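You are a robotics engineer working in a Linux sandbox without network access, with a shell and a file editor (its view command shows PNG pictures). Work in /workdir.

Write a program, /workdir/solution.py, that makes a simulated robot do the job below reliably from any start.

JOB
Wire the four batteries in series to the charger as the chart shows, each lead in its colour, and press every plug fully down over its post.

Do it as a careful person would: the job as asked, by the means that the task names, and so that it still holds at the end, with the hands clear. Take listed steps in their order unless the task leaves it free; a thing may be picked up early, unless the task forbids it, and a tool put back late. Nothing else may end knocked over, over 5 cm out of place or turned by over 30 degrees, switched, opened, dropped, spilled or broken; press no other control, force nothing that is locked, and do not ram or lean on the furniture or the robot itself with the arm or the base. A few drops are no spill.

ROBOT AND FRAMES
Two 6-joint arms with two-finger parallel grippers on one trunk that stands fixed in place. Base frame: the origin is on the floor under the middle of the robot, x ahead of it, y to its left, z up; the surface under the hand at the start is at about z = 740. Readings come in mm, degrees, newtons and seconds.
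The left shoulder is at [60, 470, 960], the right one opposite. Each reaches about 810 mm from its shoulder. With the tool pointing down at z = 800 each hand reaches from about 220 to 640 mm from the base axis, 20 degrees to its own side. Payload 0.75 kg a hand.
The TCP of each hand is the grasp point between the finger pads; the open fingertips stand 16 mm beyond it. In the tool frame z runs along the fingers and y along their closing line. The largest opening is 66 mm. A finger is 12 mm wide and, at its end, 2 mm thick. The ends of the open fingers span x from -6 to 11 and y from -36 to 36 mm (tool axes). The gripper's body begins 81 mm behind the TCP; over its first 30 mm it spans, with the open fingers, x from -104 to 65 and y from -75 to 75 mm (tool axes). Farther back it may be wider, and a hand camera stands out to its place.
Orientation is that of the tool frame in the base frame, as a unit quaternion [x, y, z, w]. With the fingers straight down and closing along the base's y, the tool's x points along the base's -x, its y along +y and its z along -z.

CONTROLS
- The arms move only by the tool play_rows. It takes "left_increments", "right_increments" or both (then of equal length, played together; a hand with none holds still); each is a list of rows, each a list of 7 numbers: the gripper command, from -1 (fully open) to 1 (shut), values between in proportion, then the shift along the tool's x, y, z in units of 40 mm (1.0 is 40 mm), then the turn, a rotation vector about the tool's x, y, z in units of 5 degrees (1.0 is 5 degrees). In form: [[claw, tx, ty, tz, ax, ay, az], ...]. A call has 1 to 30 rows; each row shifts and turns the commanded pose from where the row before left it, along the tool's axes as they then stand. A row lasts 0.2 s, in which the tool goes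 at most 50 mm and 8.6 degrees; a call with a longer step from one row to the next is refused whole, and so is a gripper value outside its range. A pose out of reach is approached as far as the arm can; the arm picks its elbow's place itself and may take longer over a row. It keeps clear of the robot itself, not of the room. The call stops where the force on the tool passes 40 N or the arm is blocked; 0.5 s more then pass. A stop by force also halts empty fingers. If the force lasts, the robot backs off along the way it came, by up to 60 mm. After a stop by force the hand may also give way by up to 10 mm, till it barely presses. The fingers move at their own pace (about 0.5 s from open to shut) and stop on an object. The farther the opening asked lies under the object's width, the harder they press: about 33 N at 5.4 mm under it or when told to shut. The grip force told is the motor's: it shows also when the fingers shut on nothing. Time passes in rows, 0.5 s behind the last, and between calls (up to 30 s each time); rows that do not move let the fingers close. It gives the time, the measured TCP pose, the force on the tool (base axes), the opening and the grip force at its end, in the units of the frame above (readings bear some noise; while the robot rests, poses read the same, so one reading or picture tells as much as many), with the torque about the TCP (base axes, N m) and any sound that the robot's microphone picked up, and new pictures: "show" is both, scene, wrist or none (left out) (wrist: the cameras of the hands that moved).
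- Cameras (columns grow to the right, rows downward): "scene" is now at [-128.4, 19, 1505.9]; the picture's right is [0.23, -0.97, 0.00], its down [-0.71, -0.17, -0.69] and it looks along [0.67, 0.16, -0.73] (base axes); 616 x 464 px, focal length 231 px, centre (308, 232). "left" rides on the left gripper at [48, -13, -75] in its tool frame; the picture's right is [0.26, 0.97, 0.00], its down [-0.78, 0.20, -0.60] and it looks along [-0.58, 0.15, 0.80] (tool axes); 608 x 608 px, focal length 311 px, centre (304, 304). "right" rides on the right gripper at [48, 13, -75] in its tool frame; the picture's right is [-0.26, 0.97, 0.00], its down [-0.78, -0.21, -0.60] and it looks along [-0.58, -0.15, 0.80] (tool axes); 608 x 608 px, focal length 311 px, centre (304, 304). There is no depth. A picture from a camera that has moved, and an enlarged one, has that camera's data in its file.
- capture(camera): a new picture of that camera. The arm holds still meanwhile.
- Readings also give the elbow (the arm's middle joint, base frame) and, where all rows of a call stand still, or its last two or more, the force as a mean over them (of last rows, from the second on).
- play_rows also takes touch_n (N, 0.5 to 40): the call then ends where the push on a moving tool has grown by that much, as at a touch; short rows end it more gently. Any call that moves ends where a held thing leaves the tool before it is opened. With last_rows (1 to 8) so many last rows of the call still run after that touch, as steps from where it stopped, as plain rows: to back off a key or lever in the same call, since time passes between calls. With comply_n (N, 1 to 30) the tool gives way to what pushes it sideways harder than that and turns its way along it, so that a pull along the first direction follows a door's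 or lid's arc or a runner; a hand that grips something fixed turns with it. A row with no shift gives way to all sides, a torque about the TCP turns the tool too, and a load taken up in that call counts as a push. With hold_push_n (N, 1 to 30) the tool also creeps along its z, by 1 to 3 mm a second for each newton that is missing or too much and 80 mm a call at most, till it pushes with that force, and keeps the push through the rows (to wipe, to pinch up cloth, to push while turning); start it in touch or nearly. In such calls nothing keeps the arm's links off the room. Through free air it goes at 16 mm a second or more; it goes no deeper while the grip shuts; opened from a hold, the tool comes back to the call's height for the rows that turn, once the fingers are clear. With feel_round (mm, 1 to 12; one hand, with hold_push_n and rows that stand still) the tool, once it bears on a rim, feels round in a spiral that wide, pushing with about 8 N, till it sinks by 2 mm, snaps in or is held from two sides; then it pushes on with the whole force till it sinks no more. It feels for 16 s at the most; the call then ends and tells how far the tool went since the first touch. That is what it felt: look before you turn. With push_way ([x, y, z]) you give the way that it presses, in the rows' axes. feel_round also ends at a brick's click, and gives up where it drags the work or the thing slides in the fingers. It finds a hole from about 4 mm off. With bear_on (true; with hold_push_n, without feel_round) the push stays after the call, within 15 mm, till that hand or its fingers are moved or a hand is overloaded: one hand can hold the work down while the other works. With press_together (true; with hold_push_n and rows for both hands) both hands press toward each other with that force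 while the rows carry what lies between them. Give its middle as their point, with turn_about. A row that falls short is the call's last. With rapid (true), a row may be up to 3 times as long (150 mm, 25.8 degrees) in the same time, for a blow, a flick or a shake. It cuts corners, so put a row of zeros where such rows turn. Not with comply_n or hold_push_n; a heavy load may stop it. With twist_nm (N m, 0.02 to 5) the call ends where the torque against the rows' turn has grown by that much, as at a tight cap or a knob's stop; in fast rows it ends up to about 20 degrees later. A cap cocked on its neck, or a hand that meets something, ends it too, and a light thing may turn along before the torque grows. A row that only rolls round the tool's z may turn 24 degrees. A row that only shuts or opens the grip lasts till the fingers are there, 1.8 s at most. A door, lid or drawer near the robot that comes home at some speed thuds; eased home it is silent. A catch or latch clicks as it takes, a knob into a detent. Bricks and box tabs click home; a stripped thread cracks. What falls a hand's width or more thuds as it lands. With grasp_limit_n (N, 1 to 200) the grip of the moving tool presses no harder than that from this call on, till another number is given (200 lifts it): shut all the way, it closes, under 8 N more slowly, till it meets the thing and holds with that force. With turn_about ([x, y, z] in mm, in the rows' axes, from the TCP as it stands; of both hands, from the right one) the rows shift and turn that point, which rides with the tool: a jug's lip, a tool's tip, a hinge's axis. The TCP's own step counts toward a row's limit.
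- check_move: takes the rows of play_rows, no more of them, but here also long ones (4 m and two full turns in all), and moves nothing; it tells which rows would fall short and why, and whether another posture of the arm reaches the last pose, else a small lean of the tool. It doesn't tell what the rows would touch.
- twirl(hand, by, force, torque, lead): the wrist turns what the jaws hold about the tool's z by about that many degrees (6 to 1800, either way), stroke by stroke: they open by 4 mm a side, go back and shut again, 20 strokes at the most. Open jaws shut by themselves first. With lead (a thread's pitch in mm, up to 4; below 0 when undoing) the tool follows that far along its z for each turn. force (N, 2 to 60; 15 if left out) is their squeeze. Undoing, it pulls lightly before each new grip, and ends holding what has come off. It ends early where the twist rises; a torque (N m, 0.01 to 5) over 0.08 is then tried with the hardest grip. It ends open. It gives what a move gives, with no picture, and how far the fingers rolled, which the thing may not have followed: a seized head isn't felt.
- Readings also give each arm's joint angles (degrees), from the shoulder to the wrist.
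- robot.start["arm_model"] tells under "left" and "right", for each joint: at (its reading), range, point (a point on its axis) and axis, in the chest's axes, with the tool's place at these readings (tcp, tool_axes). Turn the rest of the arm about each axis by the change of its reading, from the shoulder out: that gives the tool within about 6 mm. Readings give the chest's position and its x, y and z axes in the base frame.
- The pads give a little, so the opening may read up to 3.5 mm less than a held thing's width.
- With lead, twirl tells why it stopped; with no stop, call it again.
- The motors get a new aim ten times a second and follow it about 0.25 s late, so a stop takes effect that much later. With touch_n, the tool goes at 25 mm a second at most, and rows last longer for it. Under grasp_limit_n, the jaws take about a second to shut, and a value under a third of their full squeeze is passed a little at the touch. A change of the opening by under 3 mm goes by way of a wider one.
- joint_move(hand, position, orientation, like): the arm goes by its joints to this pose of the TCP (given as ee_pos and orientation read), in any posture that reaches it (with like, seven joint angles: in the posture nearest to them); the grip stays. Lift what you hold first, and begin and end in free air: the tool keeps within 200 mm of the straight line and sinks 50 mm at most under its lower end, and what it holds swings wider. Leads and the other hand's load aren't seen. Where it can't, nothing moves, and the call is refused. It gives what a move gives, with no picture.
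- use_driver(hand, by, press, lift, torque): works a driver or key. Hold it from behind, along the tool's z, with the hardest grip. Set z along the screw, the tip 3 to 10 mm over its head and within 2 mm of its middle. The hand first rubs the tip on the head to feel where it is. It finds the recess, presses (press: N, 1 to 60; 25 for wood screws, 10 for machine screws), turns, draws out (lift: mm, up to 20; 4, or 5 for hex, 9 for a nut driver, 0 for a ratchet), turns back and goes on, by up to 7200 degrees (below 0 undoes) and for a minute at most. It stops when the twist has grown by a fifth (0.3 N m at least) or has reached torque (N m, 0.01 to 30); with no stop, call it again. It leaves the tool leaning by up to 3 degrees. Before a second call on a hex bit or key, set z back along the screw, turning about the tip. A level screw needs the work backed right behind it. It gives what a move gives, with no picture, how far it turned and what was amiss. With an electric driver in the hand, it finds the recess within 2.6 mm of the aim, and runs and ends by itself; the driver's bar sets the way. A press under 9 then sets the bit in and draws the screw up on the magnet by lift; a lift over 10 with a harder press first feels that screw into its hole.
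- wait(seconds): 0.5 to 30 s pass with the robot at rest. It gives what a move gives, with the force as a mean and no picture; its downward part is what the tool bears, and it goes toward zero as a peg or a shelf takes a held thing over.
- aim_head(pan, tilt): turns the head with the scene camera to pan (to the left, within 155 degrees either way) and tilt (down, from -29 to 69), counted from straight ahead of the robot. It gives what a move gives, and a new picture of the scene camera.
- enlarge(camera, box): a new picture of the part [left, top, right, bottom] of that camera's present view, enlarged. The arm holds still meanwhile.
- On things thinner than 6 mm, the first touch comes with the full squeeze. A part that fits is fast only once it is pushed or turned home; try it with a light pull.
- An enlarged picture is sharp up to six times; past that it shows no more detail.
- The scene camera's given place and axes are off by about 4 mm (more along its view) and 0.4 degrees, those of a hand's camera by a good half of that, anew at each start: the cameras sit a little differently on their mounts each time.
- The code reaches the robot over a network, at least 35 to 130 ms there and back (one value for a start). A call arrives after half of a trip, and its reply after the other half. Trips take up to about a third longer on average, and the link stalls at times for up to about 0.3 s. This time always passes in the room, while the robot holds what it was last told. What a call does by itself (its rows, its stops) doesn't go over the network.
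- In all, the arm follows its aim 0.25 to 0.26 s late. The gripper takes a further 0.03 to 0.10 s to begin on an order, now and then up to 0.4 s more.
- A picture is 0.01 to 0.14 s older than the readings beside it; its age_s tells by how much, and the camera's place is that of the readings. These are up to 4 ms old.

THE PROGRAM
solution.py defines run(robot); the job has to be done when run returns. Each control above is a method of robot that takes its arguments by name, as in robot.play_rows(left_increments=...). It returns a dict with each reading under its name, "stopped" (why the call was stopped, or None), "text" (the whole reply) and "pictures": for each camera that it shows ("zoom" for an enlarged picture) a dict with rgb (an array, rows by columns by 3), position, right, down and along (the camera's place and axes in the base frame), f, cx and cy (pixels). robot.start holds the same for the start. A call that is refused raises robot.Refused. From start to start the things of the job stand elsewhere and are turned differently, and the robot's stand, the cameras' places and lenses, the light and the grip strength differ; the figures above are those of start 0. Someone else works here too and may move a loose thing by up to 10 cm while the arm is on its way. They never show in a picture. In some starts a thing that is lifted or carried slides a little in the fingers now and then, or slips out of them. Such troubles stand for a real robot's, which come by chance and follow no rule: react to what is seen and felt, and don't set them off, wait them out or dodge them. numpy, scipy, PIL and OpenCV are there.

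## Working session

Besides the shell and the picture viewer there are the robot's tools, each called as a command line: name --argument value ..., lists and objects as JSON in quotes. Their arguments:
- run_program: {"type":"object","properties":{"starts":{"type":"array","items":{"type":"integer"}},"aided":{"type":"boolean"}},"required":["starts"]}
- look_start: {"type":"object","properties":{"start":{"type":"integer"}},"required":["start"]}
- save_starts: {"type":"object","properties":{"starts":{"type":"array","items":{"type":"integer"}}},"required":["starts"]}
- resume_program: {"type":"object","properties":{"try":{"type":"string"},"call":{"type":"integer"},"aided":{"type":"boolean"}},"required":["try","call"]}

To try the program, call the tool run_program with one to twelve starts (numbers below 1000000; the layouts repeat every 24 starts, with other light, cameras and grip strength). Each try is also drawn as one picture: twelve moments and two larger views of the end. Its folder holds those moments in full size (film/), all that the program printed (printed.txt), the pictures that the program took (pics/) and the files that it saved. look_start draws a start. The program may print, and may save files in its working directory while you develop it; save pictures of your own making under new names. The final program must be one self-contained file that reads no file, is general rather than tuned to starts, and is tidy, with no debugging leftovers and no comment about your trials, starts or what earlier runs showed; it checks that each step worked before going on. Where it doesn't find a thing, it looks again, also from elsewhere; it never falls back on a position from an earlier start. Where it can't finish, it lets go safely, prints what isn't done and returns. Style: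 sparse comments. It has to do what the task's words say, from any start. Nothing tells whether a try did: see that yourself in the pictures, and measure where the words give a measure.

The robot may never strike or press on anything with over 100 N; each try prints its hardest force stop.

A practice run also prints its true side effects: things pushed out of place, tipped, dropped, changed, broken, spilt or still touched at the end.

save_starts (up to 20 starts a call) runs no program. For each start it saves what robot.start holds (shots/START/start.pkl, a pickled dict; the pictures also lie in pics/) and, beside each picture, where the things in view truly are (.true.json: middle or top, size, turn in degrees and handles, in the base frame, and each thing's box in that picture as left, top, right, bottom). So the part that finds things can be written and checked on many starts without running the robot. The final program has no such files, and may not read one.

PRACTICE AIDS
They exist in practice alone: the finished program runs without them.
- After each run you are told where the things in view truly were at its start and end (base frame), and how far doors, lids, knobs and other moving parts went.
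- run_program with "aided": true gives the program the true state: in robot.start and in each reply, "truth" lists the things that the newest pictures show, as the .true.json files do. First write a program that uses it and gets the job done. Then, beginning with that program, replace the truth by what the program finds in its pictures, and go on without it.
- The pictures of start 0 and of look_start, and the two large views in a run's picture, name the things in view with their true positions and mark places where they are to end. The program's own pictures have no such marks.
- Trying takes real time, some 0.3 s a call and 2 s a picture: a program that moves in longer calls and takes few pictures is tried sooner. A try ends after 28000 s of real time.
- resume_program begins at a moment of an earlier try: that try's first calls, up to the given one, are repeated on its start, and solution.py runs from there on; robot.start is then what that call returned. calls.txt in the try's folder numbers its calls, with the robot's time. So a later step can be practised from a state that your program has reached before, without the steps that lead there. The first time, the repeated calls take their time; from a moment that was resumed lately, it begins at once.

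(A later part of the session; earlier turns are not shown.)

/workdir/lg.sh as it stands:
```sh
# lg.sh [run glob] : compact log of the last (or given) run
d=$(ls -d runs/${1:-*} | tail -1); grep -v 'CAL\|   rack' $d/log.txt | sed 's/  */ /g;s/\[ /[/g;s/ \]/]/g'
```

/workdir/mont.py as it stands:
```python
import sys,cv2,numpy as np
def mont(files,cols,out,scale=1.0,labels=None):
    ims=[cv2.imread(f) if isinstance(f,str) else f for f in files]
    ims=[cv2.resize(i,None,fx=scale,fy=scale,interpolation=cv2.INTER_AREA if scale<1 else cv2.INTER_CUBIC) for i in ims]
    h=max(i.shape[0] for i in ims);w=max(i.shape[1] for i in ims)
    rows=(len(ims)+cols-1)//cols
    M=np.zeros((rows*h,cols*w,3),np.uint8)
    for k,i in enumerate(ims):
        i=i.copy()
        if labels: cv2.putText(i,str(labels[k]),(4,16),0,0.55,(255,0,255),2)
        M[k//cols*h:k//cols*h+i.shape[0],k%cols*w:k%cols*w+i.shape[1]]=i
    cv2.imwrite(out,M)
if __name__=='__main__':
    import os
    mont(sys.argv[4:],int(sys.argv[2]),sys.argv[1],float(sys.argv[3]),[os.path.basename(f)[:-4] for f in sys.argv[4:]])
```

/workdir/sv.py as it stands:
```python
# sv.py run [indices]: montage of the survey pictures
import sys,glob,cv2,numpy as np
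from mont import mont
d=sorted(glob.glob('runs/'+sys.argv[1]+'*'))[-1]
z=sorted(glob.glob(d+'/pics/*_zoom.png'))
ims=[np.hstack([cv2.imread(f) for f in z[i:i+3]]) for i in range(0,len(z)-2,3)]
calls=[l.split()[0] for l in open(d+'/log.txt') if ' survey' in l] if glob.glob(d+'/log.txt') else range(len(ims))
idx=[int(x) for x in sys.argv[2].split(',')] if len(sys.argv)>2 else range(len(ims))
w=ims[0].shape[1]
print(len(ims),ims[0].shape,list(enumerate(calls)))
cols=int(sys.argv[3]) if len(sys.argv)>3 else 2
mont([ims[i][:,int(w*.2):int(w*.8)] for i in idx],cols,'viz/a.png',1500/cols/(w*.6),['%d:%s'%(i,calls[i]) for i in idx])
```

```bash
cd /workdir && python3 fin.py >/dev/null; sh lg.sh 052_start1001 | grep -v "near\|foot\|held\|width\|route" | cut -c1-220; python3 sv.py 052_start1001 7,8,9,10,11,12,13,14,15,16,17,18 3
```

```text
 0 tips left [5.7 1.9 -3.9] [[276.3 409.]]
 0 tips right [4. 0. -0.2] [[266.3 405.]]
 6 survey r[338 312]0.81/1~0.8 r[385 97]0.78/1~0.8 y[338 -44]0.79/0~1.0 y[429 -123]0.79/1~0.9 y[438 97]0.78/1~0.9 y[398 -255]0.78/1~1.0 y[330 44]0.77/0~1.0 y[359 261]0.73/1~1.0 b[449 -230]0.75/2~0.9 b[458 -449]0.75/2~0.9
 6 CAUGHT yellow [359.4 261.5 755.2] red [-9.3 -4.3] 0
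 6 PLAN left red p[338.3 312.2 755.2] tilt 1 boot -76/-0 -> [370. 100. 756.] boot 70 lay 70 cost 0.5 grip az -10 tilt 30 [-15. 31. 127. -70. 29. 137.]
 7 inspect 0.83 p[338.4 316.7 751.6] tilt 1 boot -75/-1 off [0. 4.5 -3.6]
 27 survey r[386 216]0.69/90? y[338 -44]0.79/0~1.0 y[429 -123]0.79/1? y[398 -255]0.78/1~1.0 y[478 281]0.70/90~1.0 y[409 91]0.58/35~1.0 b[449 -230]0.75/2~0.9 b[458 -449]0.75/2~0.9
 27 PLAN right black p[457.9 -449.5 755.3] tilt 2 boot 88/-1 -> 4 - boot -70 lay -115 cost 5.2 grip az 180 tilt 30 [19. 46. 95. -41. 55. 137.]
 29 inspect 0.73 p[460.5 -450.8 754.6] tilt 1 boot 90/0 off [2.6 -1.3 -0.7]
 33 adapt 0 0.0
 41 sink 2 [0.1 0.4 6.1] [-12.4 -5.7 4.6]
 42 sink 4 [0.1 0.4 4.4] [3.6 1.4 8.5]
 43 sink 6 [0.2 0.4 4.] [7.8 2.5 11.5]
 44 sink 8 [-0. 0.2 4.] [-2.4 -1. 9.3]
 45 sink 10 [0.3 0. 0.] [-0.1 0.3 17.2]
 49 posted 4 - [0.1 0.8 -1.] lean [0.1 2.6] 41/53 core 0.89
 53 sink 5 [-0.4 -0.1 0.6] [13. 6.9 2.5]
 54 sink 12 [-0.4 -0.5 0.2] [10.5 5.8 10.1]
 55 sink 20 [-0.1 -0.2 -0.4] [-10.6 -4.7 25.]
 56 press [-0.8 -0.1 -0.2] F [-11.1 -4.5 25.2]
 63 proud 4 - -1.4 [-0.8 0.1 -0.7] [19.3 39.] core 0.99
 63 survey r[386 216]0.67/90? y[338 -44]0.79/0~1.0 y[429 -123]0.78/0? y[398 -255]0.78/1~1.0 y[478 281]0.70/90~1.0 y[409 91]0.56/33~1.0 b[476 -309]0.75/90~1.0
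 63 FREE 4 - D 165 az -105 p[476. -309.2 751.] tilt 90 boot 36/4 top rel 51 share 0.75 link 0.95
 63 PLAN right black p[476. -309.2 751.] tilt 90 boot 36/4 -> charger - boot 140 cost 4.3 grip az -90 tilt 50 [5. 61. 72. 33. 73. 38.]
 64 inspect 0.73 p[477.4 -309.3 752.3] tilt 90 boot 34/-4 off [1.4 -0.1 1.2]
 70 adapt 0 0.0
 80 sink 2 [0. -0.1 6.] [4.2 0.8 6.7]
 81 sink 4 [0.4 -0.1 3.7] [-8.8 -4.7 10.9]
 82 sink 6 [0.1 0.1 -0.5] [1.2 -1.4 12.9]
 86 posted charger - [1.1 0.9 -1.] lean [-2.9 -2.7] 52/88 core 1.00
 89 sink 5 [-1.5 1.5 0.6] [-0.1 0.1 7.7]
 90 sink 12 [-1. 1.8 0.2] [-4.6 -1.6 13.3]
 91 sink 20 [-1.1 1.9 -0.] [-7. -2.3 23.2]
 92 press [-0.9 2.2 0.4] F [-7.3 -3.1 23.]
 98 proud 4 - -1.4 [-0.8 0.1 -0.7] [19.2 39.] core 0.99
 98 proud charger - -1.2 [-0.4 0.1 -0.8] [18.4 34.] core 0.99
 98 survey r[386 216]0.76/90? y[338 -44]0.79/0~1.0 y[429 -123]0.78/0? y[398 -255]0.78/1~1.0 y[478 281]0.70/90~1.0 y[409 91]0.55/31~1.0
 98 PLAN right yellow p[428.8 -122.8 755.1] tilt 0 boot 85/0 -> 3 - boot -100 lay -145 cost 12.2 grip az -160 tilt 30 [54. 69. 46. -28. 85. 136.]
 100 inspect 0.79 p[429.5 -123.5 751.5] tilt 0 boot 86/-0 off [0.7 -0.7 -3.5]
 104 adapt 0 0.8
 116 sink 2 [-0.1 -0.4 6.3] [4. 2.3 7.1]
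 117 sink 4 [0.4 -0.3 5.1] [-15.2 -11.2 9.6]
 118 sink 6 [0.3 -0.2 3.8] [-5.2 -4.3 13.7]
 119 sink 8 [0.1 -0.2 3.5] [10.3 6.1 12.3]
 120 sink 10 [0.2 -0.2 3.4] [9.3 5.8 12.8]
 124 posted 3 - [0.1 1. 2.6] lean [0.1 3.6] 81/103 core 1.00
 127 sink 5 [2.7 -1.1 3.8] [-6.7 -7.9 11.5]
 128 sink 12 [2. -2.9 -0.7] [3.7 0.4 23.5]
 129 sink 20 [1.4 -3.1 -0.6] [3.2 1.7 19.3]
 130 press [0.7 -2.6 -0.6] F [2.7 2.4 19.4]
 136 proud 4 - -1.4 [-0.8 0.1 -0.7] [19.3 39.] core 0.99
 136 proud charger - -1.2 [-0.4 0.1 -0.8] [18.4 34.] core 0.99
 136 proud 3 - -1.2 [-0.6 -0.1 -0.6] [29. 41.] core 1.00
 136 survey r[386 216]0.74/90? y[336 -44]0.80/1~1.0 y[398 -255]0.79/0~1.0 y[417 79]0.69/90~1.0 y[477 280]0.66/90~1.0 y[416 -167]0.63/90~1.0
 136 FREE 3 - D 152 az -132 p[416.1 -167.3 751.] tilt 90 boot -8/-12 top rel 34 share 0.63 link 0.98
 136 PLAN right yellow p[416.1 -167.3 751.] tilt 90 boot -8/-12 -> 4 + boot 170 cost 4.8 grip az -80 tilt 50 [26. 47. 104. 76. 35. 53.]
 137 inspect 0.71 p[416.7 -166.5 750.8] tilt 90 boot -7/-3 off [0.6 0.8 -0.2]
 141 adapt 0 0.4
 151 sink 2 [0. -1.1 6.2] [17.6 4.1 3.9]
 152 sink 4 [-0.2 -1.2 5.4] [-4.9 -2.4 2.9]
 153 sink 6 [0.2 -1.2 1.1] [-16.2 -6.1 8.6]
 154 sink 8 [0.2 -1.3 0.8] [11.6 2.1 9.6]
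 159 posted 4 + [-0.1 -0.2 0.1] lean [0.8 1.7] 97/136 core 1.00
 162 sink 5 [0.1 -1. 0.9] [18. 6.3 3.1]
 163 sink 12 [0.5 -1.1 0.4] [-14.4 -4.8 24.6]
 164 sink 16.96576168965088 [1.1 -0.8 0.2] [-10.3 -4.3 28.]
 165 press [-0. -0.9 0.5] F [-9.5 -4.3 29.1]
 172 proud 4 - -1.4 [-0.8 0.1 -0.7] [19.3 39.] core 0.99
 172 proud charger - -1.2 [-0.4 0.1 -0.8] [18.4 34.] core 0.99
 172 proud 3 - -1.2 [-0.7 -0.1 -0.6] [28.6 41.] core 1.00
 172 proud 4 + -1.1 [-0.5 0.1 -0.7] [24.9 33.] core 1.00
 172 survey r[386 216]0.75/90? y[398 -255]0.79/0~1.0 y[336 -44]0.79/1~1.0 y[417 79]0.70/90~1.0 y[477 280]0.66/90~1.0
 172 PLAN right yellow p[397.9 -255. 755.1] tilt 0 boot 103/0 -> 2 - boot -100 lay -145 cost 7.3 grip az 170 tilt 40 [48. 57. 76. -33. 78. 149.]
 174 inspect 0.78 p[398.3 -255.8 752.6] tilt 0 boot 108/0 off [0.4 -0.8 -2.5]
 178 adapt 0 0.6
 186 sink 2 [0. 0. 6.1] [1.6 1. 5.2]
 187 sink 4 [0.4 -0.2 5.1] [2.3 1.8 8.2]
 188 sink 6 [0.3 -0.4 0.8] [-7.8 -7. 8.1]
 192 posted 2 - [-0.2 0.1 0.3] lean [0.2 1.9] 89/107 core 1.00
 194 sink 5 [-0.3 -0.3 0.6] [4.4 2.6 15.]
 195 sink 12 [-1.4 -1.7 -0.3] [7.3 7. 20.5]
 196 sink 20 [-1.3 -1.9 -0.4] [4.2 2.8 29.2]
 197 press [-2. -1.7 -0.1] F [4.7 3.5 30.]
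 203 proud 4 - -1.5 [-0.8 0. -0.7] [19.4 39.] core 0.99
 203 proud charger - -1.2 [-0.4 0.1 -0.8] [18.3 34.] core 0.99
 203 proud 3 - -1.2 [-0.6 -0.1 -0.6] [28.5 41.] core 1.00
 203 proud 4 + -1.1 [-0.5 0.1 -0.7] [25. 33.] core 1.00
 203 proud 2 - -1.2 [-0.6 -0.1 -0.6] [30.6 40.] core 1.00
 203 survey r[386 216]0.74/90? y[417 79]0.68/90~1.0 y[399 -65]0.67/90~1.0 y[477 280]0.67/90~1.0
 203 FREE 2 - D 159 az -139 p[398.7 -64.6 751.] tilt 90 boot 11/9 top rel 60 share 0.67 link 0.98
 203 PLAN right yellow p[398.7 -64.6 751.] tilt 90 boot 11/9 -> 3 + boot 170 cost 5.9 grip az -100 tilt 50 [37. 55. 83. 57. 43. 68.]
 204 inspect 0.73 p[399.1 -64.4 750.5] tilt 90 boot 12/18 off [0.3 0.2 -0.5]
 209 adapt 0 2.0
 219 sink 2 [-0.5 -0.6 8.8] [7.9 3.4 0.3]
 220 sink 4 [-0.4 -0.9 5.7] [-2.3 -2. 9.4]
 221 sink 6 [-0.5 -0.8 1.2] [-9.4 -5.7 10.1]
 222 sink 8 [-0.4 -0.8 1.1] [-4.2 -4.9 14.4]
 223 sink 10 [-0.3 -0.8 1.] [-2.5 -4. 17.5]
 227 posted 3 + [-0.5 -1.2 0.7] lean [0.5 1.3] 101/139 core 1.00
 229 sink 5 [-0.8 1.1 1.] [-4.6 -3.4 10.1]
 230 sink 12 [1.1 0.9 1.1] [-0.9 -1.2 19.6]
 231 sink 20 [-0.4 1.1 0.8] [0.5 -0.2 28.4]
 232 press [-0.8 1.3 0.6] F [0.8 -1.1 28.1]
 238 proud 4 - -1.4 [-0.8 0.1 -0.7] [20.2 39.] core 0.99
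 238 proud charger - -1.2 [-0.4 0.1 -0.8] [18.4 34.] core 0.99
 238 proud 3 - -1.0 [-0.4 -0.1 -0.7] [17.9 41.] core 1.00
 238 proud 4 + -1.1 [-0.5 0.1 -0.7] [25. 33.] core 1.00
 238 proud 2 - -1.2 [-0.6 -0.1 -0.6] [29.9 40.] core 1.00
 238 proud 3 + -0.8 [-0.5 0.1 -0.4] [22.5 33.] core 1.00
 238 survey r[386 216]0.78/90? y[417 79]0.69/90~0.9 y[477 280]0.66/90~0.9
 238 PLAN left yellow p[416.8 79. 751.] tilt 90 boot 37/-17 -> [370. 150. 752.] boot -90 lay -90 cost 11.6 grip az 30 tilt 0 [-54. 61. 59. 18. 59. -100.]
 239 inspect 0.74 p[412.7 75.3 750.8] tilt 90 boot 39/-9 off [-4. -3.8 -0.2]
 255 proud 4 - -1.4 [-0.8 0. -0.7] [19.4 39.] core 0.99
 255 proud charger - -1.2 [-0.4 0.1 -0.8] [18.4 34.] core 0.99
 255 proud 3 - -1.1 [-0.5 -0.1 -0.6] [18.7 41.] core 1.00
 255 proud 4 + -1.1 [-0.5 0.1 -0.7] [24.9 33.] core 1.00
 255 proud 2 - -1.2 [-0.6 -0.1 -0.6] [29.8 40.] core 1.00
 255 proud 3 + -0.8 [-0.5 0.1 -0.4] [22.6 33.] core 1.00
 255 survey r[388 248]0.77/90~0.5 r[393 124]0.63/90~0.5 y[364 137]0.75/123~1.0 y[385 -75]0.75/90~1.0
 255 PLAN left yellow p[385. -75.1 751.] tilt 90 boot 96/4 -> 1 - boot -170 lay -125 cost 16.2 grip az 100 tilt 55 [-72. 76. 37. 41. 59. 80.]
 257 inspect 0.69 p[383.8 -82.2 752.] tilt 90 boot 96/-4 off [-1.2 -7.1 1.]
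 258 margin -0.7613089961757993 [-72. 81. 25. 37. 68. 89.] 4/5
 260 margin -1.2375500507252326 [-72. 81. 24. 37. 68. 89.] 0/6
 261 adapt 0 0.0
 267 adapt 0 0.5
 268 adapt 0 0.0
 271 adapt -8 0.8
 273 adapt 0 0.4
 283 sink 2 [0.2 -0.9 5.2] [-10.1 3. 6.8]
 284 sink 4 [-0.1 -0.9 2.9] [1.7 -0.2 12.7]
 285 sink 6 [0.1 -0.6 -0.9] [-1.9 -0.3 12.3]
 289 posted 1 - [-0.1 -0.2 -0.7] lean [-1.1 -1.] 97/146 core 1.00
 291 sink 5 [-0.2 -0.1 0.2] [5.5 -2.4 7.3]
 292 sink 12 [0.1 1.2 -0.2] [7. -2.3 11.7]
 293 sink 20 [-0.3 1.7 -0.4] [6.3 -2.1 25.8]
 294 press [-0.7 1.7 -0.7] F [5. -2.6 25.]
 301 proud 4 - -1.4 [-0.8 0. -0.7] [19.4 39.] core 0.99
 301 proud charger - -1.2 [-0.4 0.1 -0.8] [18.4 34.] core 0.99
 301 proud 3 - -1.0 [-0.4 -0.1 -0.7] [18. 41.] core 1.00
 301 proud 4 + -1.2 [-0.5 0.1 -0.7] [25. 33.] core 1.00
 301 proud 2 - -1.2 [-0.6 -0.1 -0.6] [29.8 40.] core 1.00
 301 proud 3 + -0.8 [-0.5 0.1 -0.4] [22.5 33.] core 1.00
 301 proud 1 - -1.2 [-0.7 -0.1 -0.6] [30.4 33.] core 1.00
 301 survey r[388 247]0.77/90~-0.6 r[393 125]0.71/90~-0.6 y[397 41]0.76/90~1.0
 301 FREE 1 - D 154 az -142 p[397.2 40.6 751.] tilt 90 boot 133/27 top rel 5 share 0.76 link 0.97
 301 PLAN left yellow p[397.2 40.6 751.] tilt 90 boot 133/27 -> 2 + boot 160 cost 5.4 grip az 120 tilt 55 [-67. 73. 43. 37. 76. 55.]
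 303 inspect 0.76 p[397.7 34.2 752.4] tilt 90 boot 132/22 off [0.5 -6.4 1.4]
 307 adapt 0 0.0
 313 sink 2 [-0.1 -0.6 5.8] [11.6 -7.7 0.2]
 314 sink 4 [-0.2 -0.2 4.6] [-3.7 1.7 8.1]
 315 sink 6 [-0.3 -0.1 3.7] [-6.7 3.7 11.]
 316 sink 8 [-0.2 -0.1 -0.5] [-3.2 2. 11.5]
 321 posted 2 + [-0.6 0.9 0.5] lean [0.1 -1.7] 101/140 core 1.00
 323 sink 5 [-0.1 -0.1 0.4] [-1.7 1.1 11.3]
 324 sink 12 [-0.3 -0.2 0.1] [-6. 3.6 18.9]
 325 sink 20 [-0.3 0.2 -0.1] [-12.4 7.2 30.1]
 326 press [-1. -0. 0.1] F [-11.9 6.1 29.2]
 332 proud 4 - -1.4 [-0.8 0. -0.7] [19.4 39.] core 0.99
 332 proud charger - -1.2 [-0.4 0.1 -0.8] [18.4 34.] core 0.99
 332 proud 3 - -1.1 [-0.5 -0.1 -0.6] [18.3 41.] core 1.00
 332 proud 4 + -1.1 [-0.5 0.1 -0.7] [25. 33.] core 1.00
 332 proud 2 - -1.2 [-0.6 -0. -0.6] [29.9 40.] core 1.00
 332 proud 3 + -0.8 [-0.5 0.1 -0.4] [22.6 33.] core 1.00
 332 proud 1 - -1.2 [-0.6 -0.1 -0.6] [30.9 33.] core 1.00
 332 proud 2 + -0.9 [-0.5 0. -0.5] [23.2 32.] core 1.00
 332 survey r[388 247]0.76/90~-0.2 r[393 125]0.70/90~-0.2
 332 PLAN left red p[388. 247.2 751.] tilt 90 boot -99/-1 -> charger + boot 130 lay 85 cost 21.6 grip az -90 tilt 55 [-48. 37. 125. 114. 23. 31.]
 334 inspect 0.77 p[387. 239.9 752.7] tilt 90 boot -100/-0 off [-1. -7.4 1.7]
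 338 adapt 0 0.6
 343 RETRY the rack is not in sight
 353 proud 4 - -1.5 [-0.8 0.1 -0.7] [19.4 39.] core 0.99
 353 proud charger - -1.2 [-0.4 0.1 -0.8] [18.4 34.] core 0.99
 353 proud 3 - -1.1 [-0.5 -0.1 -0.6] [18.9 41.] core 1.00
 353 proud 4 + -1.2 [-0.5 0.1 -0.7] [25.1 33.] core 1.00
 353 proud 2 - -1.2 [-0.6 -0.1 -0.6] [29.9 40.] core 1.00
 353 proud 3 + -0.8 [-0.5 0.1 -0.4] [22.6 33.] core 1.00
 353 proud 1 - -1.2 [-0.6 -0.1 -0.6] [30.8 33.] core 1.00
 353 proud 2 + -0.9 [-0.5 0. -0.5] [23.2 32.] core 1.00
 353 survey r[386 245]0.69/90~-0.9 r[407 176]0.65/90~-0.9
 353 PLAN left red p[385.9 245.4 751.] tilt 90 boot -92/42 -> charger + boot 70 lay 115 cost 15.3 grip az -130 tilt 55 [-51. 37. 123. 106. 24. 30.]
 355 inspect 0.76 p[386.1 240.6 752.3] tilt 90 boot -94/34 off [0.2 -4.7 1.3]
 359 adapt 0 0.0
 373 sink 2 [-0.4 0.5 4.9] [-7.1 4.6 9.9]
 374 sink 4 [-0.3 0.5 1.4] [-5.1 2.2 8.8]
 375 sink 6 [-0.1 0.2 -0.6] [-3.9 3.4 12.6]
 379 posted charger + [0.4 -0.4 -0.3] lean [-0.7 1.5] 72/106 core 1.00
 382 sink 5 [-1.5 1.2 0.5] [7.6 -1.6 0.2]
 383 sink 12 [-1.6 0.9 -0.] [-7.1 1. 19.]
 384 sink 20 [-1.3 0.9 -0.3] [-1.8 1.5 27.7]
 385 press [-1.9 1. 0.3] F [-1.3 0.7 27.2]
 391 proud 4 - -1.5 [-0.8 0.1 -0.7] [19.2 39.] core 0.99
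 391 proud charger - -1.2 [-0.4 0.1 -0.8] [18.4 34.] core 0.99
 391 proud 3 - -1.1 [-0.5 -0.1 -0.6] [18.7 41.] core 1.00
 391 proud 4 + -1.2 [-0.5 0.1 -0.7] [25. 33.] core 1.00
 391 proud 2 - -1.2 [-0.6 -0.1 -0.6] [29.8 40.] core 1.00
 391 proud 3 + -0.8 [-0.5 0.1 -0.4] [22.4 33.] core 1.00
 391 proud 1 - -1.2 [-0.6 -0.1 -0.6] [30.9 33.] core 1.00
 391 proud 2 + -0.9 [-0.5 0. -0.5] [23.2 32.] core 1.00
 391 proud charger + -1.4 [-0.8 -0.1 -0.7] [18. 39.] core 1.00
 391 survey
 393 search left
 395 search right
 395 PLAN left red p[560. 228.2 850.] tilt 0 boot 75/0 -> charger + boot -180 lay -135 cost 6.7 grip az 160 tilt 20 [-21. 62. 39. -17. 84. 106.]
 403 margin -3.4966569012733997 [-20. 77. 1. -22. 111. 96.] 5/6
 403 RETRY the left arm cannot go that way
 403 margin -2.3388382822458427 [-20. 73. 10. -21. 106. 98.] 2/6
 411 proud 4 - -1.5 [-0.8 0.1 -0.7] [19.3 39.] core 0.99
 411 proud charger - -1.2 [-0.4 0.1 -0.8] [18.4 34.] core 0.99
 411 proud 3 - -1.1 [-0.5 -0.1 -0.6] [18.3 41.] core 1.00
 411 proud 4 + -1.1 [-0.5 0.1 -0.7] [25.1 33.] core 1.00
 411 proud 2 - -1.2 [-0.6 -0. -0.6] [29.9 40.] core 1.00
 411 proud 3 + -0.8 [-0.5 0.1 -0.4] [22.6 33.] core 1.00
 411 proud 1 - -1.2 [-0.6 -0.1 -0.6] [30.9 33.] core 1.00
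 411 proud 2 + -0.9 [-0.5 0. -0.5] [23.2 32.] core 1.00
 411 proud charger + 4.2 [2.2 0.3 2.4] [17.4 34.] core 1.00
 411 survey
 413 search left
 415 search right
 415 PLAN left red p[560. 228.2 850.] tilt 0 boot -180/0 -> charger + boot -180 cost 13.6 grip az 150 tilt 30 [-27. 40. 82. -2. 28. 5.]
 418 posted charger + [0.5 -0.5 4.3] lean [1.1 -0.2] 36/60 core 1.00
 422 sink 5 [-0.4 -0.8 5.6] [0.9 -1.6 5.9]
 423 sink 12 [-1.4 -0.3 -0.2] [-0.3 -0.2 20.9]
 424 sink 20 [-1.2 -0.3 -0.4] [0.1 0.6 30.9]
 425 press [-1.2 -0.1 -0.6] F [-0.1 0.7 30.6]
 431 proud 4 - -1.4 [-0.8 0. -0.7] [19.4 39.] core 0.99
 431 proud charger - -1.2 [-0.4 0.1 -0.8] [18.4 34.] core 0.99
 431 proud 3 - -1.1 [-0.6 -0.1 -0.6] [18.4 41.] core 1.00
 431 proud 4 + -1.1 [-0.5 0.1 -0.7] [24.9 33.] core 1.00
 431 proud 2 - -1.2 [-0.6 -0.1 -0.6] [29.8 40.] core 1.00
 431 proud 3 + -0.8 [-0.5 0.1 -0.4] [22.5 33.] core 1.00
 431 proud 1 - -1.2 [-0.6 -0.1 -0.6] [30.9 33.] core 1.00
 431 proud 2 + -0.9 [-0.5 0. -0.5] [23.1 32.] core 1.00
 431 proud charger + -1.3 [-0.7 -0. -0.8] [16.1 33.] core 1.00
 431 survey
 433 search left
 435 search right
 435 PLAN left red p[560. 228.2 850.] tilt 0 boot 180/0 -> charger + boot -180 lay -135 cost 6.4 grip az 160 tilt 25 [-29. 42. 77. 7. 36. -13.]
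 439 RETRY the fingers missed the red plug
 445 proud 4 - -1.4 [-0.8 0.1 -0.7] [20.1 39.] core 0.99
 445 proud charger - -1.2 [-0.4 0.1 -0.8] [18.4 34.] core 0.99
 445 proud 3 - -1.0 [-0.4 -0.1 -0.7] [18. 41.] core 1.00
 445 proud 4 + -1.1 [-0.5 0.1 -0.7] [25.1 33.] core 1.00
 445 proud 2 - -1.2 [-0.6 -0.1 -0.6] [29.8 40.] core 1.00
 445 proud 3 + -0.8 [-0.5 0.1 -0.4] [22.4 33.] core 1.00
 445 proud 1 - -1.2 [-0.7 -0.1 -0.6] [30.8 33.] core 1.00
 445 proud 2 + -0.9 [-0.5 0. -0.5] [23.2 32.] core 1.00
 445 proud charger + -1.1 [-0.6 -0.1 -0.7] [16.3 33.] core 1.00
 445 survey
 447 search left
 449 search right
 449 PLAN left red p[560. 228.2 850.] tilt 0 boot 180/0 -> charger + boot -180 lay -135 cost 8.3 grip az 160 tilt 25 [-29. 42. 77. 8. 36. -14.]
 458 adapt 0 0.0
 483 sink 2 [2.6 -0.6 7.4] [5.2 -3.1 11.3]
 484 sink 4 [2.4 -0.7 7.] [8.2 -3.8 13.7]
 485 sink 6 [2.1 -0.7 6.7] [1.8 -0.1 11.1]
 486 sink 8 [2.1 -0.7 6.2] [3.2 -0.4 14.5]
 487 sink 10 [1.9 -0.7 5.8] [5.7 -3.8 17.3]
 491 posted charger + [-0.9 0.6 4.1] lean [2.2 1.1] 35/58 core 1.00
 493 sink 5 [-0. -0.9 4.] [-6.3 3.3 9.4]
 494 sink 12 [-1.3 -1.2 2.4] [-3.8 2.5 15.7]
 495 sink 20 [-0.1 -2.9 1.7] [1.4 -0.4 27.5]
 496 press [-0.3 -3.1 2.1] F [1.1 0.3 28.8]
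 502 proud 4 - -1.4 [-0.8 0.1 -0.7] [19.3 39.] core 0.99
 502 proud charger - -1.2 [-0.4 0.1 -0.8] [18.4 34.] core 0.99
 502 proud 3 - -1.1 [-0.6 -0.1 -0.6] [18.5 41.] core 1.00
 502 proud 4 + -1.1 [-0.5 0.1 -0.7] [25. 33.] core 1.00
 502 proud 2 - -1.2 [-0.6 -0.1 -0.6] [29.9 40.] core 1.00
 502 proud 3 + -0.8 [-0.5 0.1 -0.4] [22.5 33.] core 1.00
 502 proud 1 - -1.2 [-0.7 -0.1 -0.6] [21.5 33.] core 0.52
 502 proud 2 + -0.9 [-0.5 0. -0.5] [23.1 32.] core 1.00
 502 proud charger + 2.1 [1.3 -0.3 1.2] [16.7 34.] core 1.00
 502 survey
 504 search left
 506 search right
 506 PLAN left red p[560. 228.2 850.] tilt 0 boot -180/0 -> charger + boot -180 cost 11.8 grip az 160 tilt 25 [-29. 42. 77. 8. 36. -14.]
 509 posted charger + [0.6 -0.4 1.8] lean [2.6 -1.9] 39/59 core 1.00
 513 sink 5 [1.4 1.2 2.7] [-2. 0.5 15.]
 514 sink 12 [1.1 1.1 1.6] [-1.2 3.1 18.9]
 515 sink 20 [1.7 1. 0.9] [-0.8 1.3 28.1]
 516 press [1.2 1.1 1.4] F [-0.5 2.1 28.8]
 522 proud 4 - -1.5 [-0.8 0.1 -0.7] [19.3 39.] core 0.99
 522 proud charger - -1.2 [-0.4 0.1 -0.8] [18.4 34.] core 0.99
 522 proud 3 - -1.1 [-0.6 -0.1 -0.6] [18.5 41.] core 1.00
 522 proud 4 + -1.1 [-0.5 0.1 -0.7] [25. 33.] core 1.00
 522 proud 2 - -1.2 [-0.6 -0. -0.6] [29.8 40.] core 1.00
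 522 proud 3 + -0.8 [-0.5 0.1 -0.4] [22.5 33.] core 1.00
 522 proud 1 - -1.2 [-0.6 -0.1 -0.6] [21.5 33.] core 0.51
 522 proud 2 + -0.9 [-0.5 -0. -0.5] [23.2 32.] core 1.00
 522 proud charger + 2.5 [1.5 -0.1 1.4] [17.1 34.] core 1.00
 522 survey
 524 search left
 526 search right
 526 PLAN left red p[560. 228.2 850.] tilt 0 boot 180/0 -> charger + boot 180 cost 11.8 grip az 160 tilt 25 [-29. 42. 77. 8. 36. -13.]
 534 RETRY the fingers missed the red plug
 540 proud 4 - -1.4 [-0.8 0.1 -0.7] [19.7 39.] core 0.99
 540 proud charger - -1.2 [-0.4 0.1 -0.8] [18.4 34.] core 0.99
 540 proud 3 - -1.0 [-0.4 -0.1 -0.7] [18.1 41.] core 1.00
 540 proud 4 + -1.1 [-0.5 0.1 -0.7] [25. 33.] core 1.00
 540 proud 2 - -1.2 [-0.6 -0. -0.6] [30.1 40.] core 1.00
 540 proud 3 + -0.8 [-0.5 0.1 -0.4] [22.5 33.] core 1.00
 540 proud 1 - -1.1 [-0.6 0. -0.6] [22.1 33.] core 0.49
 540 proud 2 + -0.9 [-0.5 0. -0.5] [23.2 32.] core 1.00
 540 proud charger + 2.9 [1.4 0.7 1.7] [18.6 33.] core 1.00
 540 survey
 542 search left
 544 search right
 544 PLAN left red p[560. 228.2 850.] tilt 0 boot 180/0 -> charger + boot 180 cost 13.8 grip az 160 tilt 25 [-29. 42. 77. 8. 36. -14.]
 548 RETRY the fingers missed the red plug
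 554 proud 4 - -1.4 [-0.8 0.1 -0.7] [19.3 39.] core 0.99
 554 proud charger - -1.2 [-0.4 0.1 -0.8] [18.4 34.] core 0.99
 554 proud 3 - -1.0 [-0.4 -0.1 -0.7] [18.2 41.] core 1.00
 554 proud 4 + -1.2 [-0.5 0.1 -0.7] [24.9 33.] core 1.00
 554 proud 2 - -1.2 [-0.6 -0. -0.6] [30. 40.] core 1.00
 554 proud 3 + -0.8 [-0.5 0.1 -0.4] [22.5 33.] core 1.00
 554 proud 1 - -1.1 [-0.6 -0. -0.6] [21.3 33.] core 0.49
 554 proud 2 + -0.9 [-0.5 0. -0.5] [23.2 32.] core 1.00
 554 proud charger + 2.9 [1.4 0.7 1.7] [18.6 33.] core 1.00
 554 survey
20 (464, 1848, 3) [(0, '6'), (1, '27'), (2, '63'), (3, '98'), (4, '136'), (5, '172'), (6, '203'), (7, '238'), (8, '255'), (9, '301'), (10, '332'), (11, '353'), (12, '391'), (13, '411'), (14, '431'), (15, '445'), (16, '502'), (17, '522'), (18, '540'), (19, '554')]
```

View /workdir/viz/a.png

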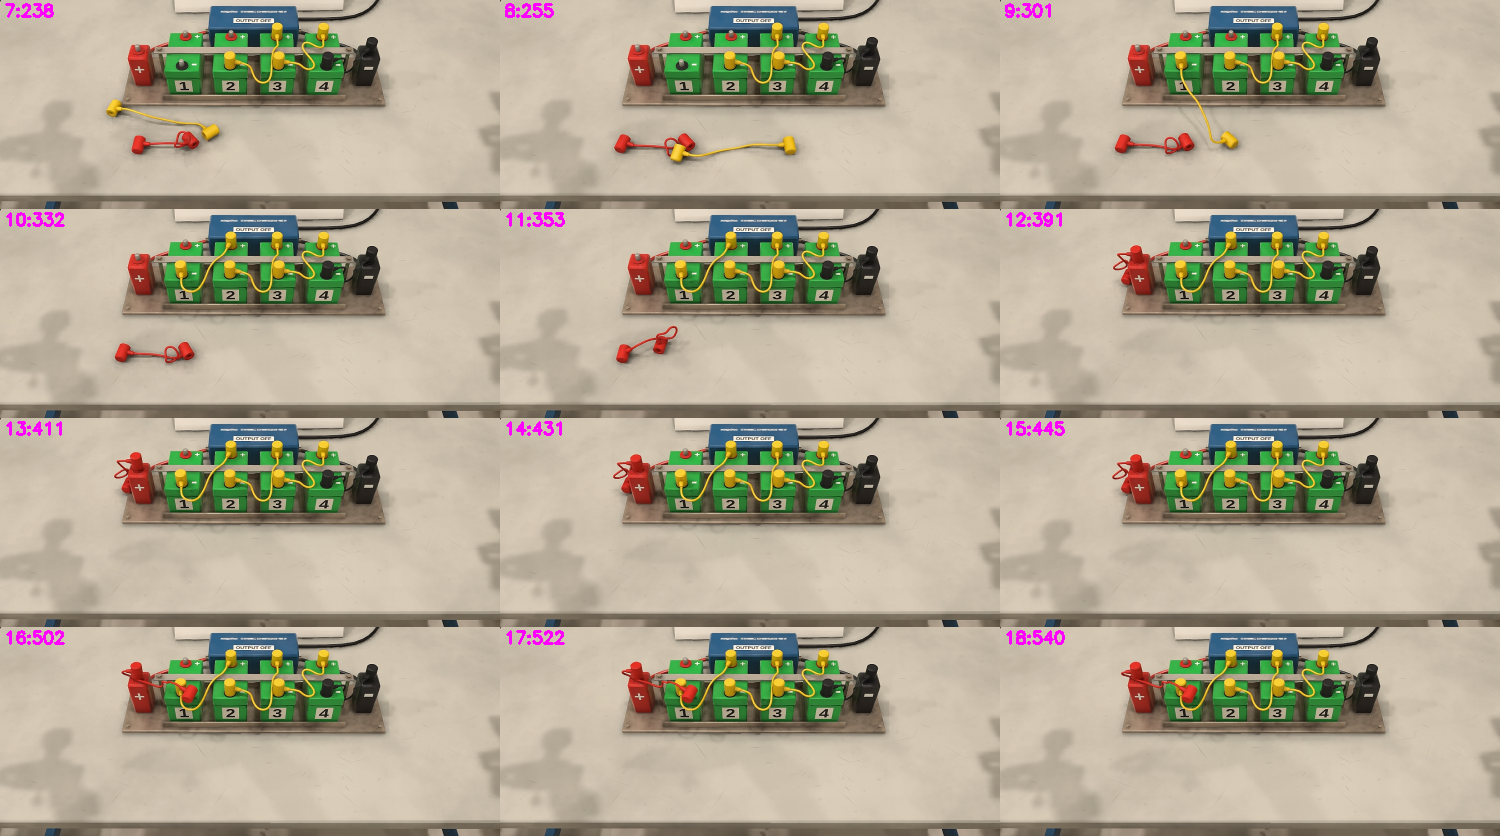

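```bash
cd /workdir && python3 sv.py 052_start1001 0,1 1; cp viz/a.png viz/b.png; grep -l CAUGHT runs/*/log.txt | while read f; do d=$(dirname $f); n=${d##*start}; echo "$d layout $((n%24)): $(grep -c CAUGHT $f) | $(tail -1 $d/printed.txt | cut -c1-60) | steps $(grep -c ' survey' $f)"; done
```

```text
20 (464, 1848, 3) [(0, '6'), (1, '27'), (2, '63'), (3, '98'), (4, '136'), (5, '172'), (6, '203'), (7, '238'), (8, '255'), (9, '301'), (10, '332'), (11, '353'), (12, '391'), (13, '411'), (14, '431'), (15, '445'), (16, '502'), (17, '522'), (18, '540'), (19, '554')]
runs/043_start24 layout 0: 1 | All plugs are down on their posts. | steps 17
runs/043_start27 layout 3: 1 | All plugs are down on their posts. | steps 16
runs/043_start293 layout 5: 1 | All plugs are down on their posts. | steps 12
runs/043_start41 layout 17: 1 | All plugs are down on their posts. | steps 12
runs/043_start67 layout 19: 1 | All plugs are down on their posts. | steps 13
runs/047_start27 layout 3: 1 |  | steps 2
runs/048_start48 layout 0: 2 | All plugs are down on their posts. | steps 13
runs/048_start71 layout 23: 1 | All plugs are down on their posts. | steps 15
runs/052_start1001 layout 17: 1 | Not done: no plug is known to be fully down on charger +, 1  | steps 20
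```

View /workdir/viz/b.png

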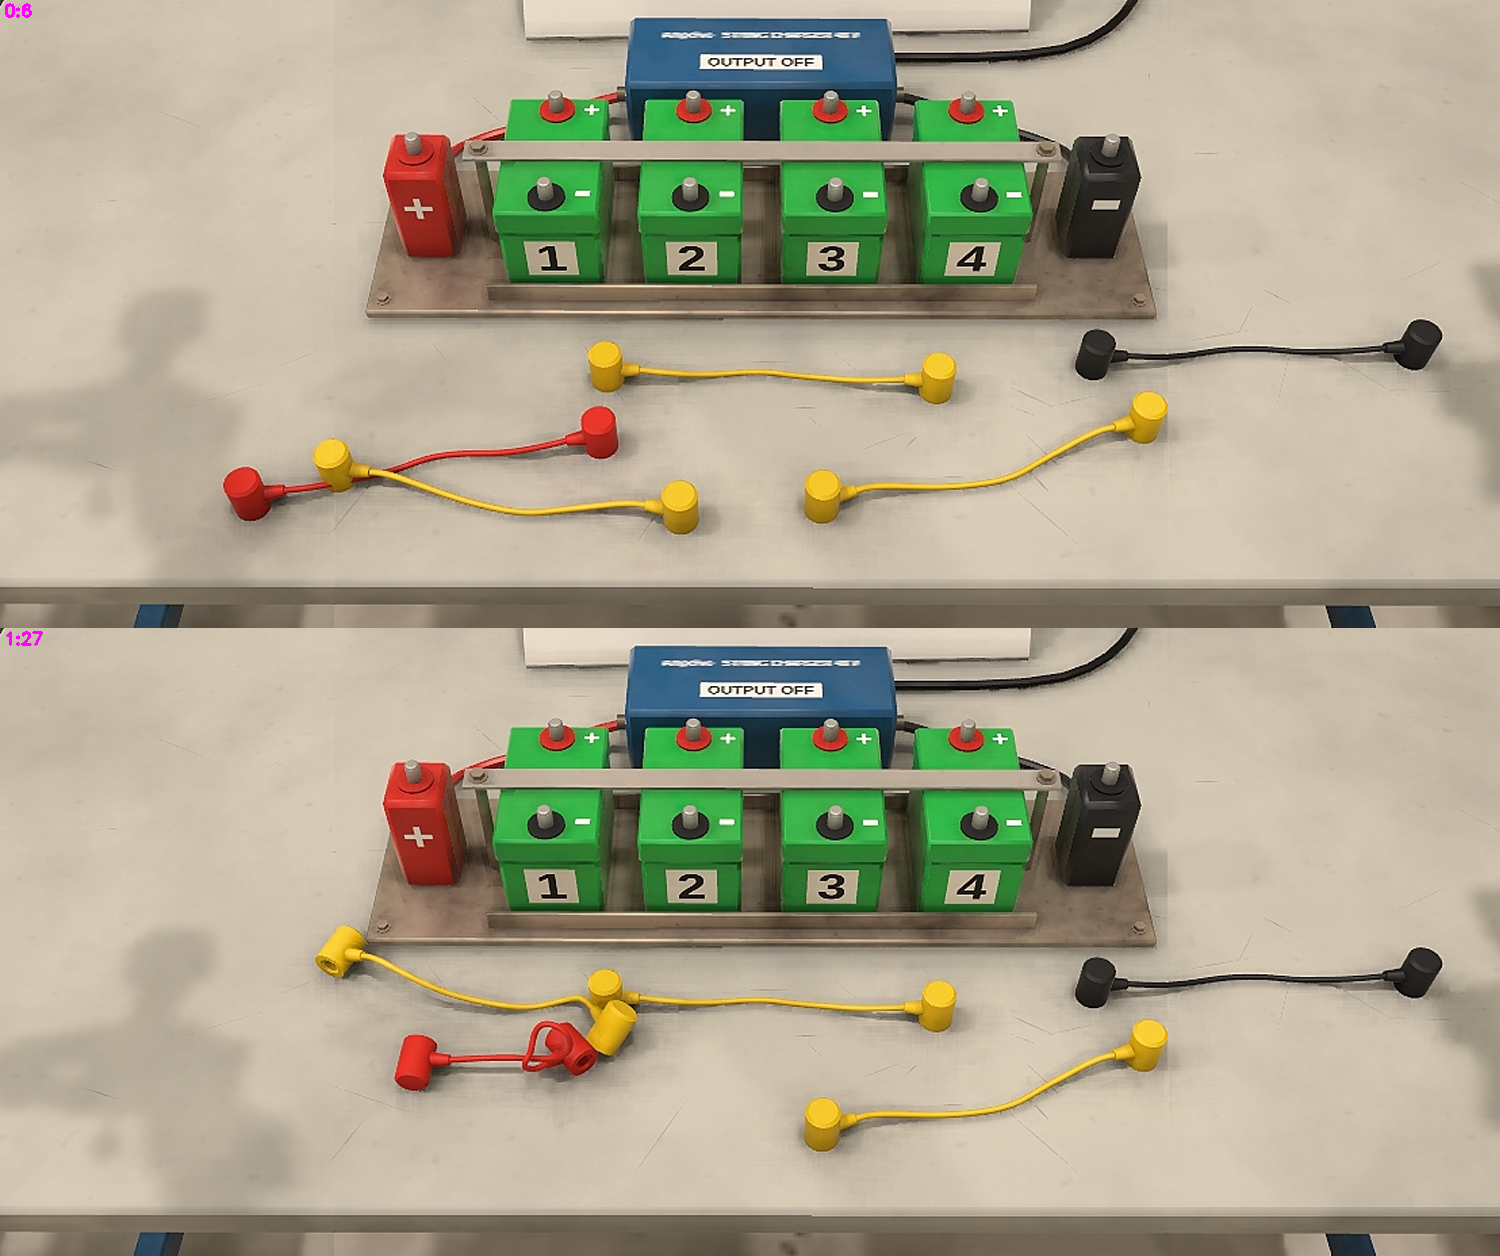

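```bash
cd /workdir && sh lg.sh 052_start1001 | sed -n 3,22p | cut -c1-200; sed -n 6,28p runs/052_start1001/calls.txt; ls runs/052_start1001/pics | head -24; ls runs/052_start1001/film; cat mont.py; cat lib2.py; python3 - <<'E'
import cv2,glob,numpy as np
z=sorted(glob.glob('/workdir/runs/052_start1001/pics/*_zoom.png'))
ims=[np.hstack([cv2.imread(f) for f in z[i:i+3]]) for i in range(0,len(z)-2,3)]
c=[cv2.resize(ims[i][230:380,630:880],None,fx=3,fy=3,interpolation=cv2.INTER_CUBIC) for i in (1,7,10,11)]
cv2.imwrite('/workdir/viz/a.png',np.vstack([np.hstack(c[:2]),np.hstack(c[2:])]))
E
```

```text
 6 survey r[338 312]0.81/1~0.8 r[385 97]0.78/1~0.8 y[338 -44]0.79/0~1.0 y[429 -123]0.79/1~0.9 y[438 97]0.78/1~0.9 y[398 -255]0.78/1~1.0 y[330 44]0.77/0~1.0 y[359 261]0.73/1~1.0 b[449 -230]0.75/2~0.9 b
 6 CAUGHT yellow [359.4 261.5 755.2] red [-9.3 -4.3] 0
 6 route room 53 n 59
 6 PLAN left red p[338.3 312.2 755.2] tilt 1 boot -76/-0 -> [370. 100. 756.] boot 70 lay 70 cost 0.5 grip az -10 tilt 30 [-15. 31. 127. -70. 29. 137.]
 7 inspect 0.83 p[338.4 316.7 751.6] tilt 1 boot -75/-1 off [0. 4.5 -3.6]
 8 near 28 89/99 p[338.3 312.2 755.2] tilt 2 boot -75/-2 miss [-8. -0.9 -27.] F [-4.3 1.5 3.6] 
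 9 near 0 96/118 p[338.3 312.2 755.2] tilt 2 boot -76/-2 miss [-1.7 0.2 0.8] F [-4.2 2.1 4.] 
 10 width 20.7
 11 held [3.8 -0.1 8.9] [-25.2 -0.1 -51.4] 0.84 
 27 survey r[386 216]0.69/90? y[338 -44]0.79/0~1.0 y[429 -123]0.79/1? y[398 -255]0.78/1~1.0 y[478 281]0.70/90~1.0 y[409 91]0.58/35~1.0 b[449 -230]0.75/2~0.9 b[458 -449]0.75/2~0.9
 27 route room 66 n 70
 27 PLAN right black p[457.9 -449.5 755.3] tilt 2 boot 88/-1 -> 4 - boot -70 lay -115 cost 5.2 grip az 180 tilt 30 [19. 46. 95. -41. 55. 137.]
 29 inspect 0.73 p[460.5 -450.8 754.6] tilt 1 boot 90/0 off [2.6 -1.3 -0.7]
 30 near 28 67/92 p[457.9 -449.5 755.1] tilt 0 boot 93/-0 miss [-2. 0.1 -27.8] F [1.7 1.5 3.1] 
 31 near 0 72/109 p[457.9 -449.5 755.1] tilt 2 boot 94/-2 miss [2. 0.1 -0.6] F [2.1 1.5 2.5] 
 32 width 20.7
 33 held [0.2 -0. 9.3] [-24.6 0.1 -51.8] 0.81 
 33 adapt 0 0.0
 36 held [0.6 0. 8.9] [-23.4 -0.3 -52.3] 0.57 
 36 foot [6.9 -23.5 35.9] lean [0.7 0.7] F [-13.8 -6.3 -1.9]
6 10.6 s enlarge
7 22.9 s play_rows
8 25.0 s play_rows
9 26.5 s play_rows
10 28.2 s play_rows
11 30.0 s play_rows
12 32.1 s play_rows
13 34.4 s play_rows
14 36.2 s play_rows
15 38.5 s play_rows
16 45.1 s play_rows
17 51.8 s play_rows
18 53.8 s play_rows
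19 55.3 s play_rows
20 56.9 s play_rows
21 58.5 s play_rows
22 60.2 s play_rows
23 66.9 s play_rows
24 67.7 s play_rows
25 67.8 s enlarge
26 68.0 s enlarge
27 68.1 s enlarge
28 81.0 s play_rows
000_left.json
000_left.png
000_right.json
000_right.png
000_scene.json
000_scene.png
004_scene.json
004_scene.png
005_zoom.json
005_zoom.png
006_zoom.json
006_zoom.png
007_zoom.json
007_zoom.png
008_left.json
008_left.png
010_left.json
010_left.png
011_left.json
011_left.png
014_left.json
014_left.png
033_zoom.json
033_zoom.png
00_0s.png
01_45s.png
02_96s.png
03_141s.png
04_202s.png
05_286s.png
06_362s.png
07_501s.png
08_701s.png
09_870s.png
10_1016s.png
11_1168s.png
import sys,cv2,numpy as np
def mont(files,cols,out,scale=1.0,labels=None):
    ims=[cv2.imread(f) if isinstance(f,str) else f for f in files]
    ims=[cv2.resize(i,None,fx=scale,fy=scale,interpolation=cv2.INTER_AREA if scale<1 else cv2.INTER_CUBIC) for i in ims]
    h=max(i.shape[0] for i in ims);w=max(i.shape[1] for i in ims)
    rows=(len(ims)+cols-1)//cols
    M=np.zeros((rows*h,cols*w,3),np.uint8)
    for k,i in enumerate(ims):
        i=i.copy()
        if labels: cv2.putText(i,str(labels[k]),(4,16),0,0.55,(255,0,255),2)
        M[k//cols*h:k//cols*h+i.shape[0],k%cols*w:k%cols*w+i.shape[1]]=i
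    cv2.imwrite(out,M)
if __name__=='__main__':
    import os
    mont(sys.argv[4:],int(sys.argv[2]),sys.argv[1],float(sys.argv[3]),[os.path.basename(f)[:-4] for f in sys.argv[4:]])
import glob,sys,os
os.chdir('/workdir')
exec(''.join(open(f).read() for f in 'vis.py dev.py model.py see.py kin.py arm.py plan.py job.py'.split()))
from mont import mont
def ck(pat):
    s=restore(sorted(glob.glob('runs/'+pat))[-1],None); s[0].planner.__dict__.setdefault('failed',[]); return s
def crop(view,T,size=220,R=38):
    x,y=view.project(T[:3,3]); r=R*view.scale(T[:3,3]); k=size/(2*r)
    M=np.array([[k,0,size/2-k*x],[0,k,size/2-k*y]])
    im=cv2.warpAffine(np.clip(view.rgb[:,:,::-1]**0.75*175,0,255).astype(np.uint8),M,(size,size),flags=cv2.INTER_CUBIC)
    f=lambda P:(view.project(apply(T,P))@M[:,:2].T+M[:,2]).astype(np.int32)
    cv2.polylines(im,[f(lathe([(11,15)]))],True,(255,0,0),1)
    cv2.polylines(im,[f(lathe([(11,-15)]))],True,(0,160,0),1)
    cv2.polylines(im,[f([[11,0,-3],[21,0,-3]])],False,(255,0,255),2)
    return im
```

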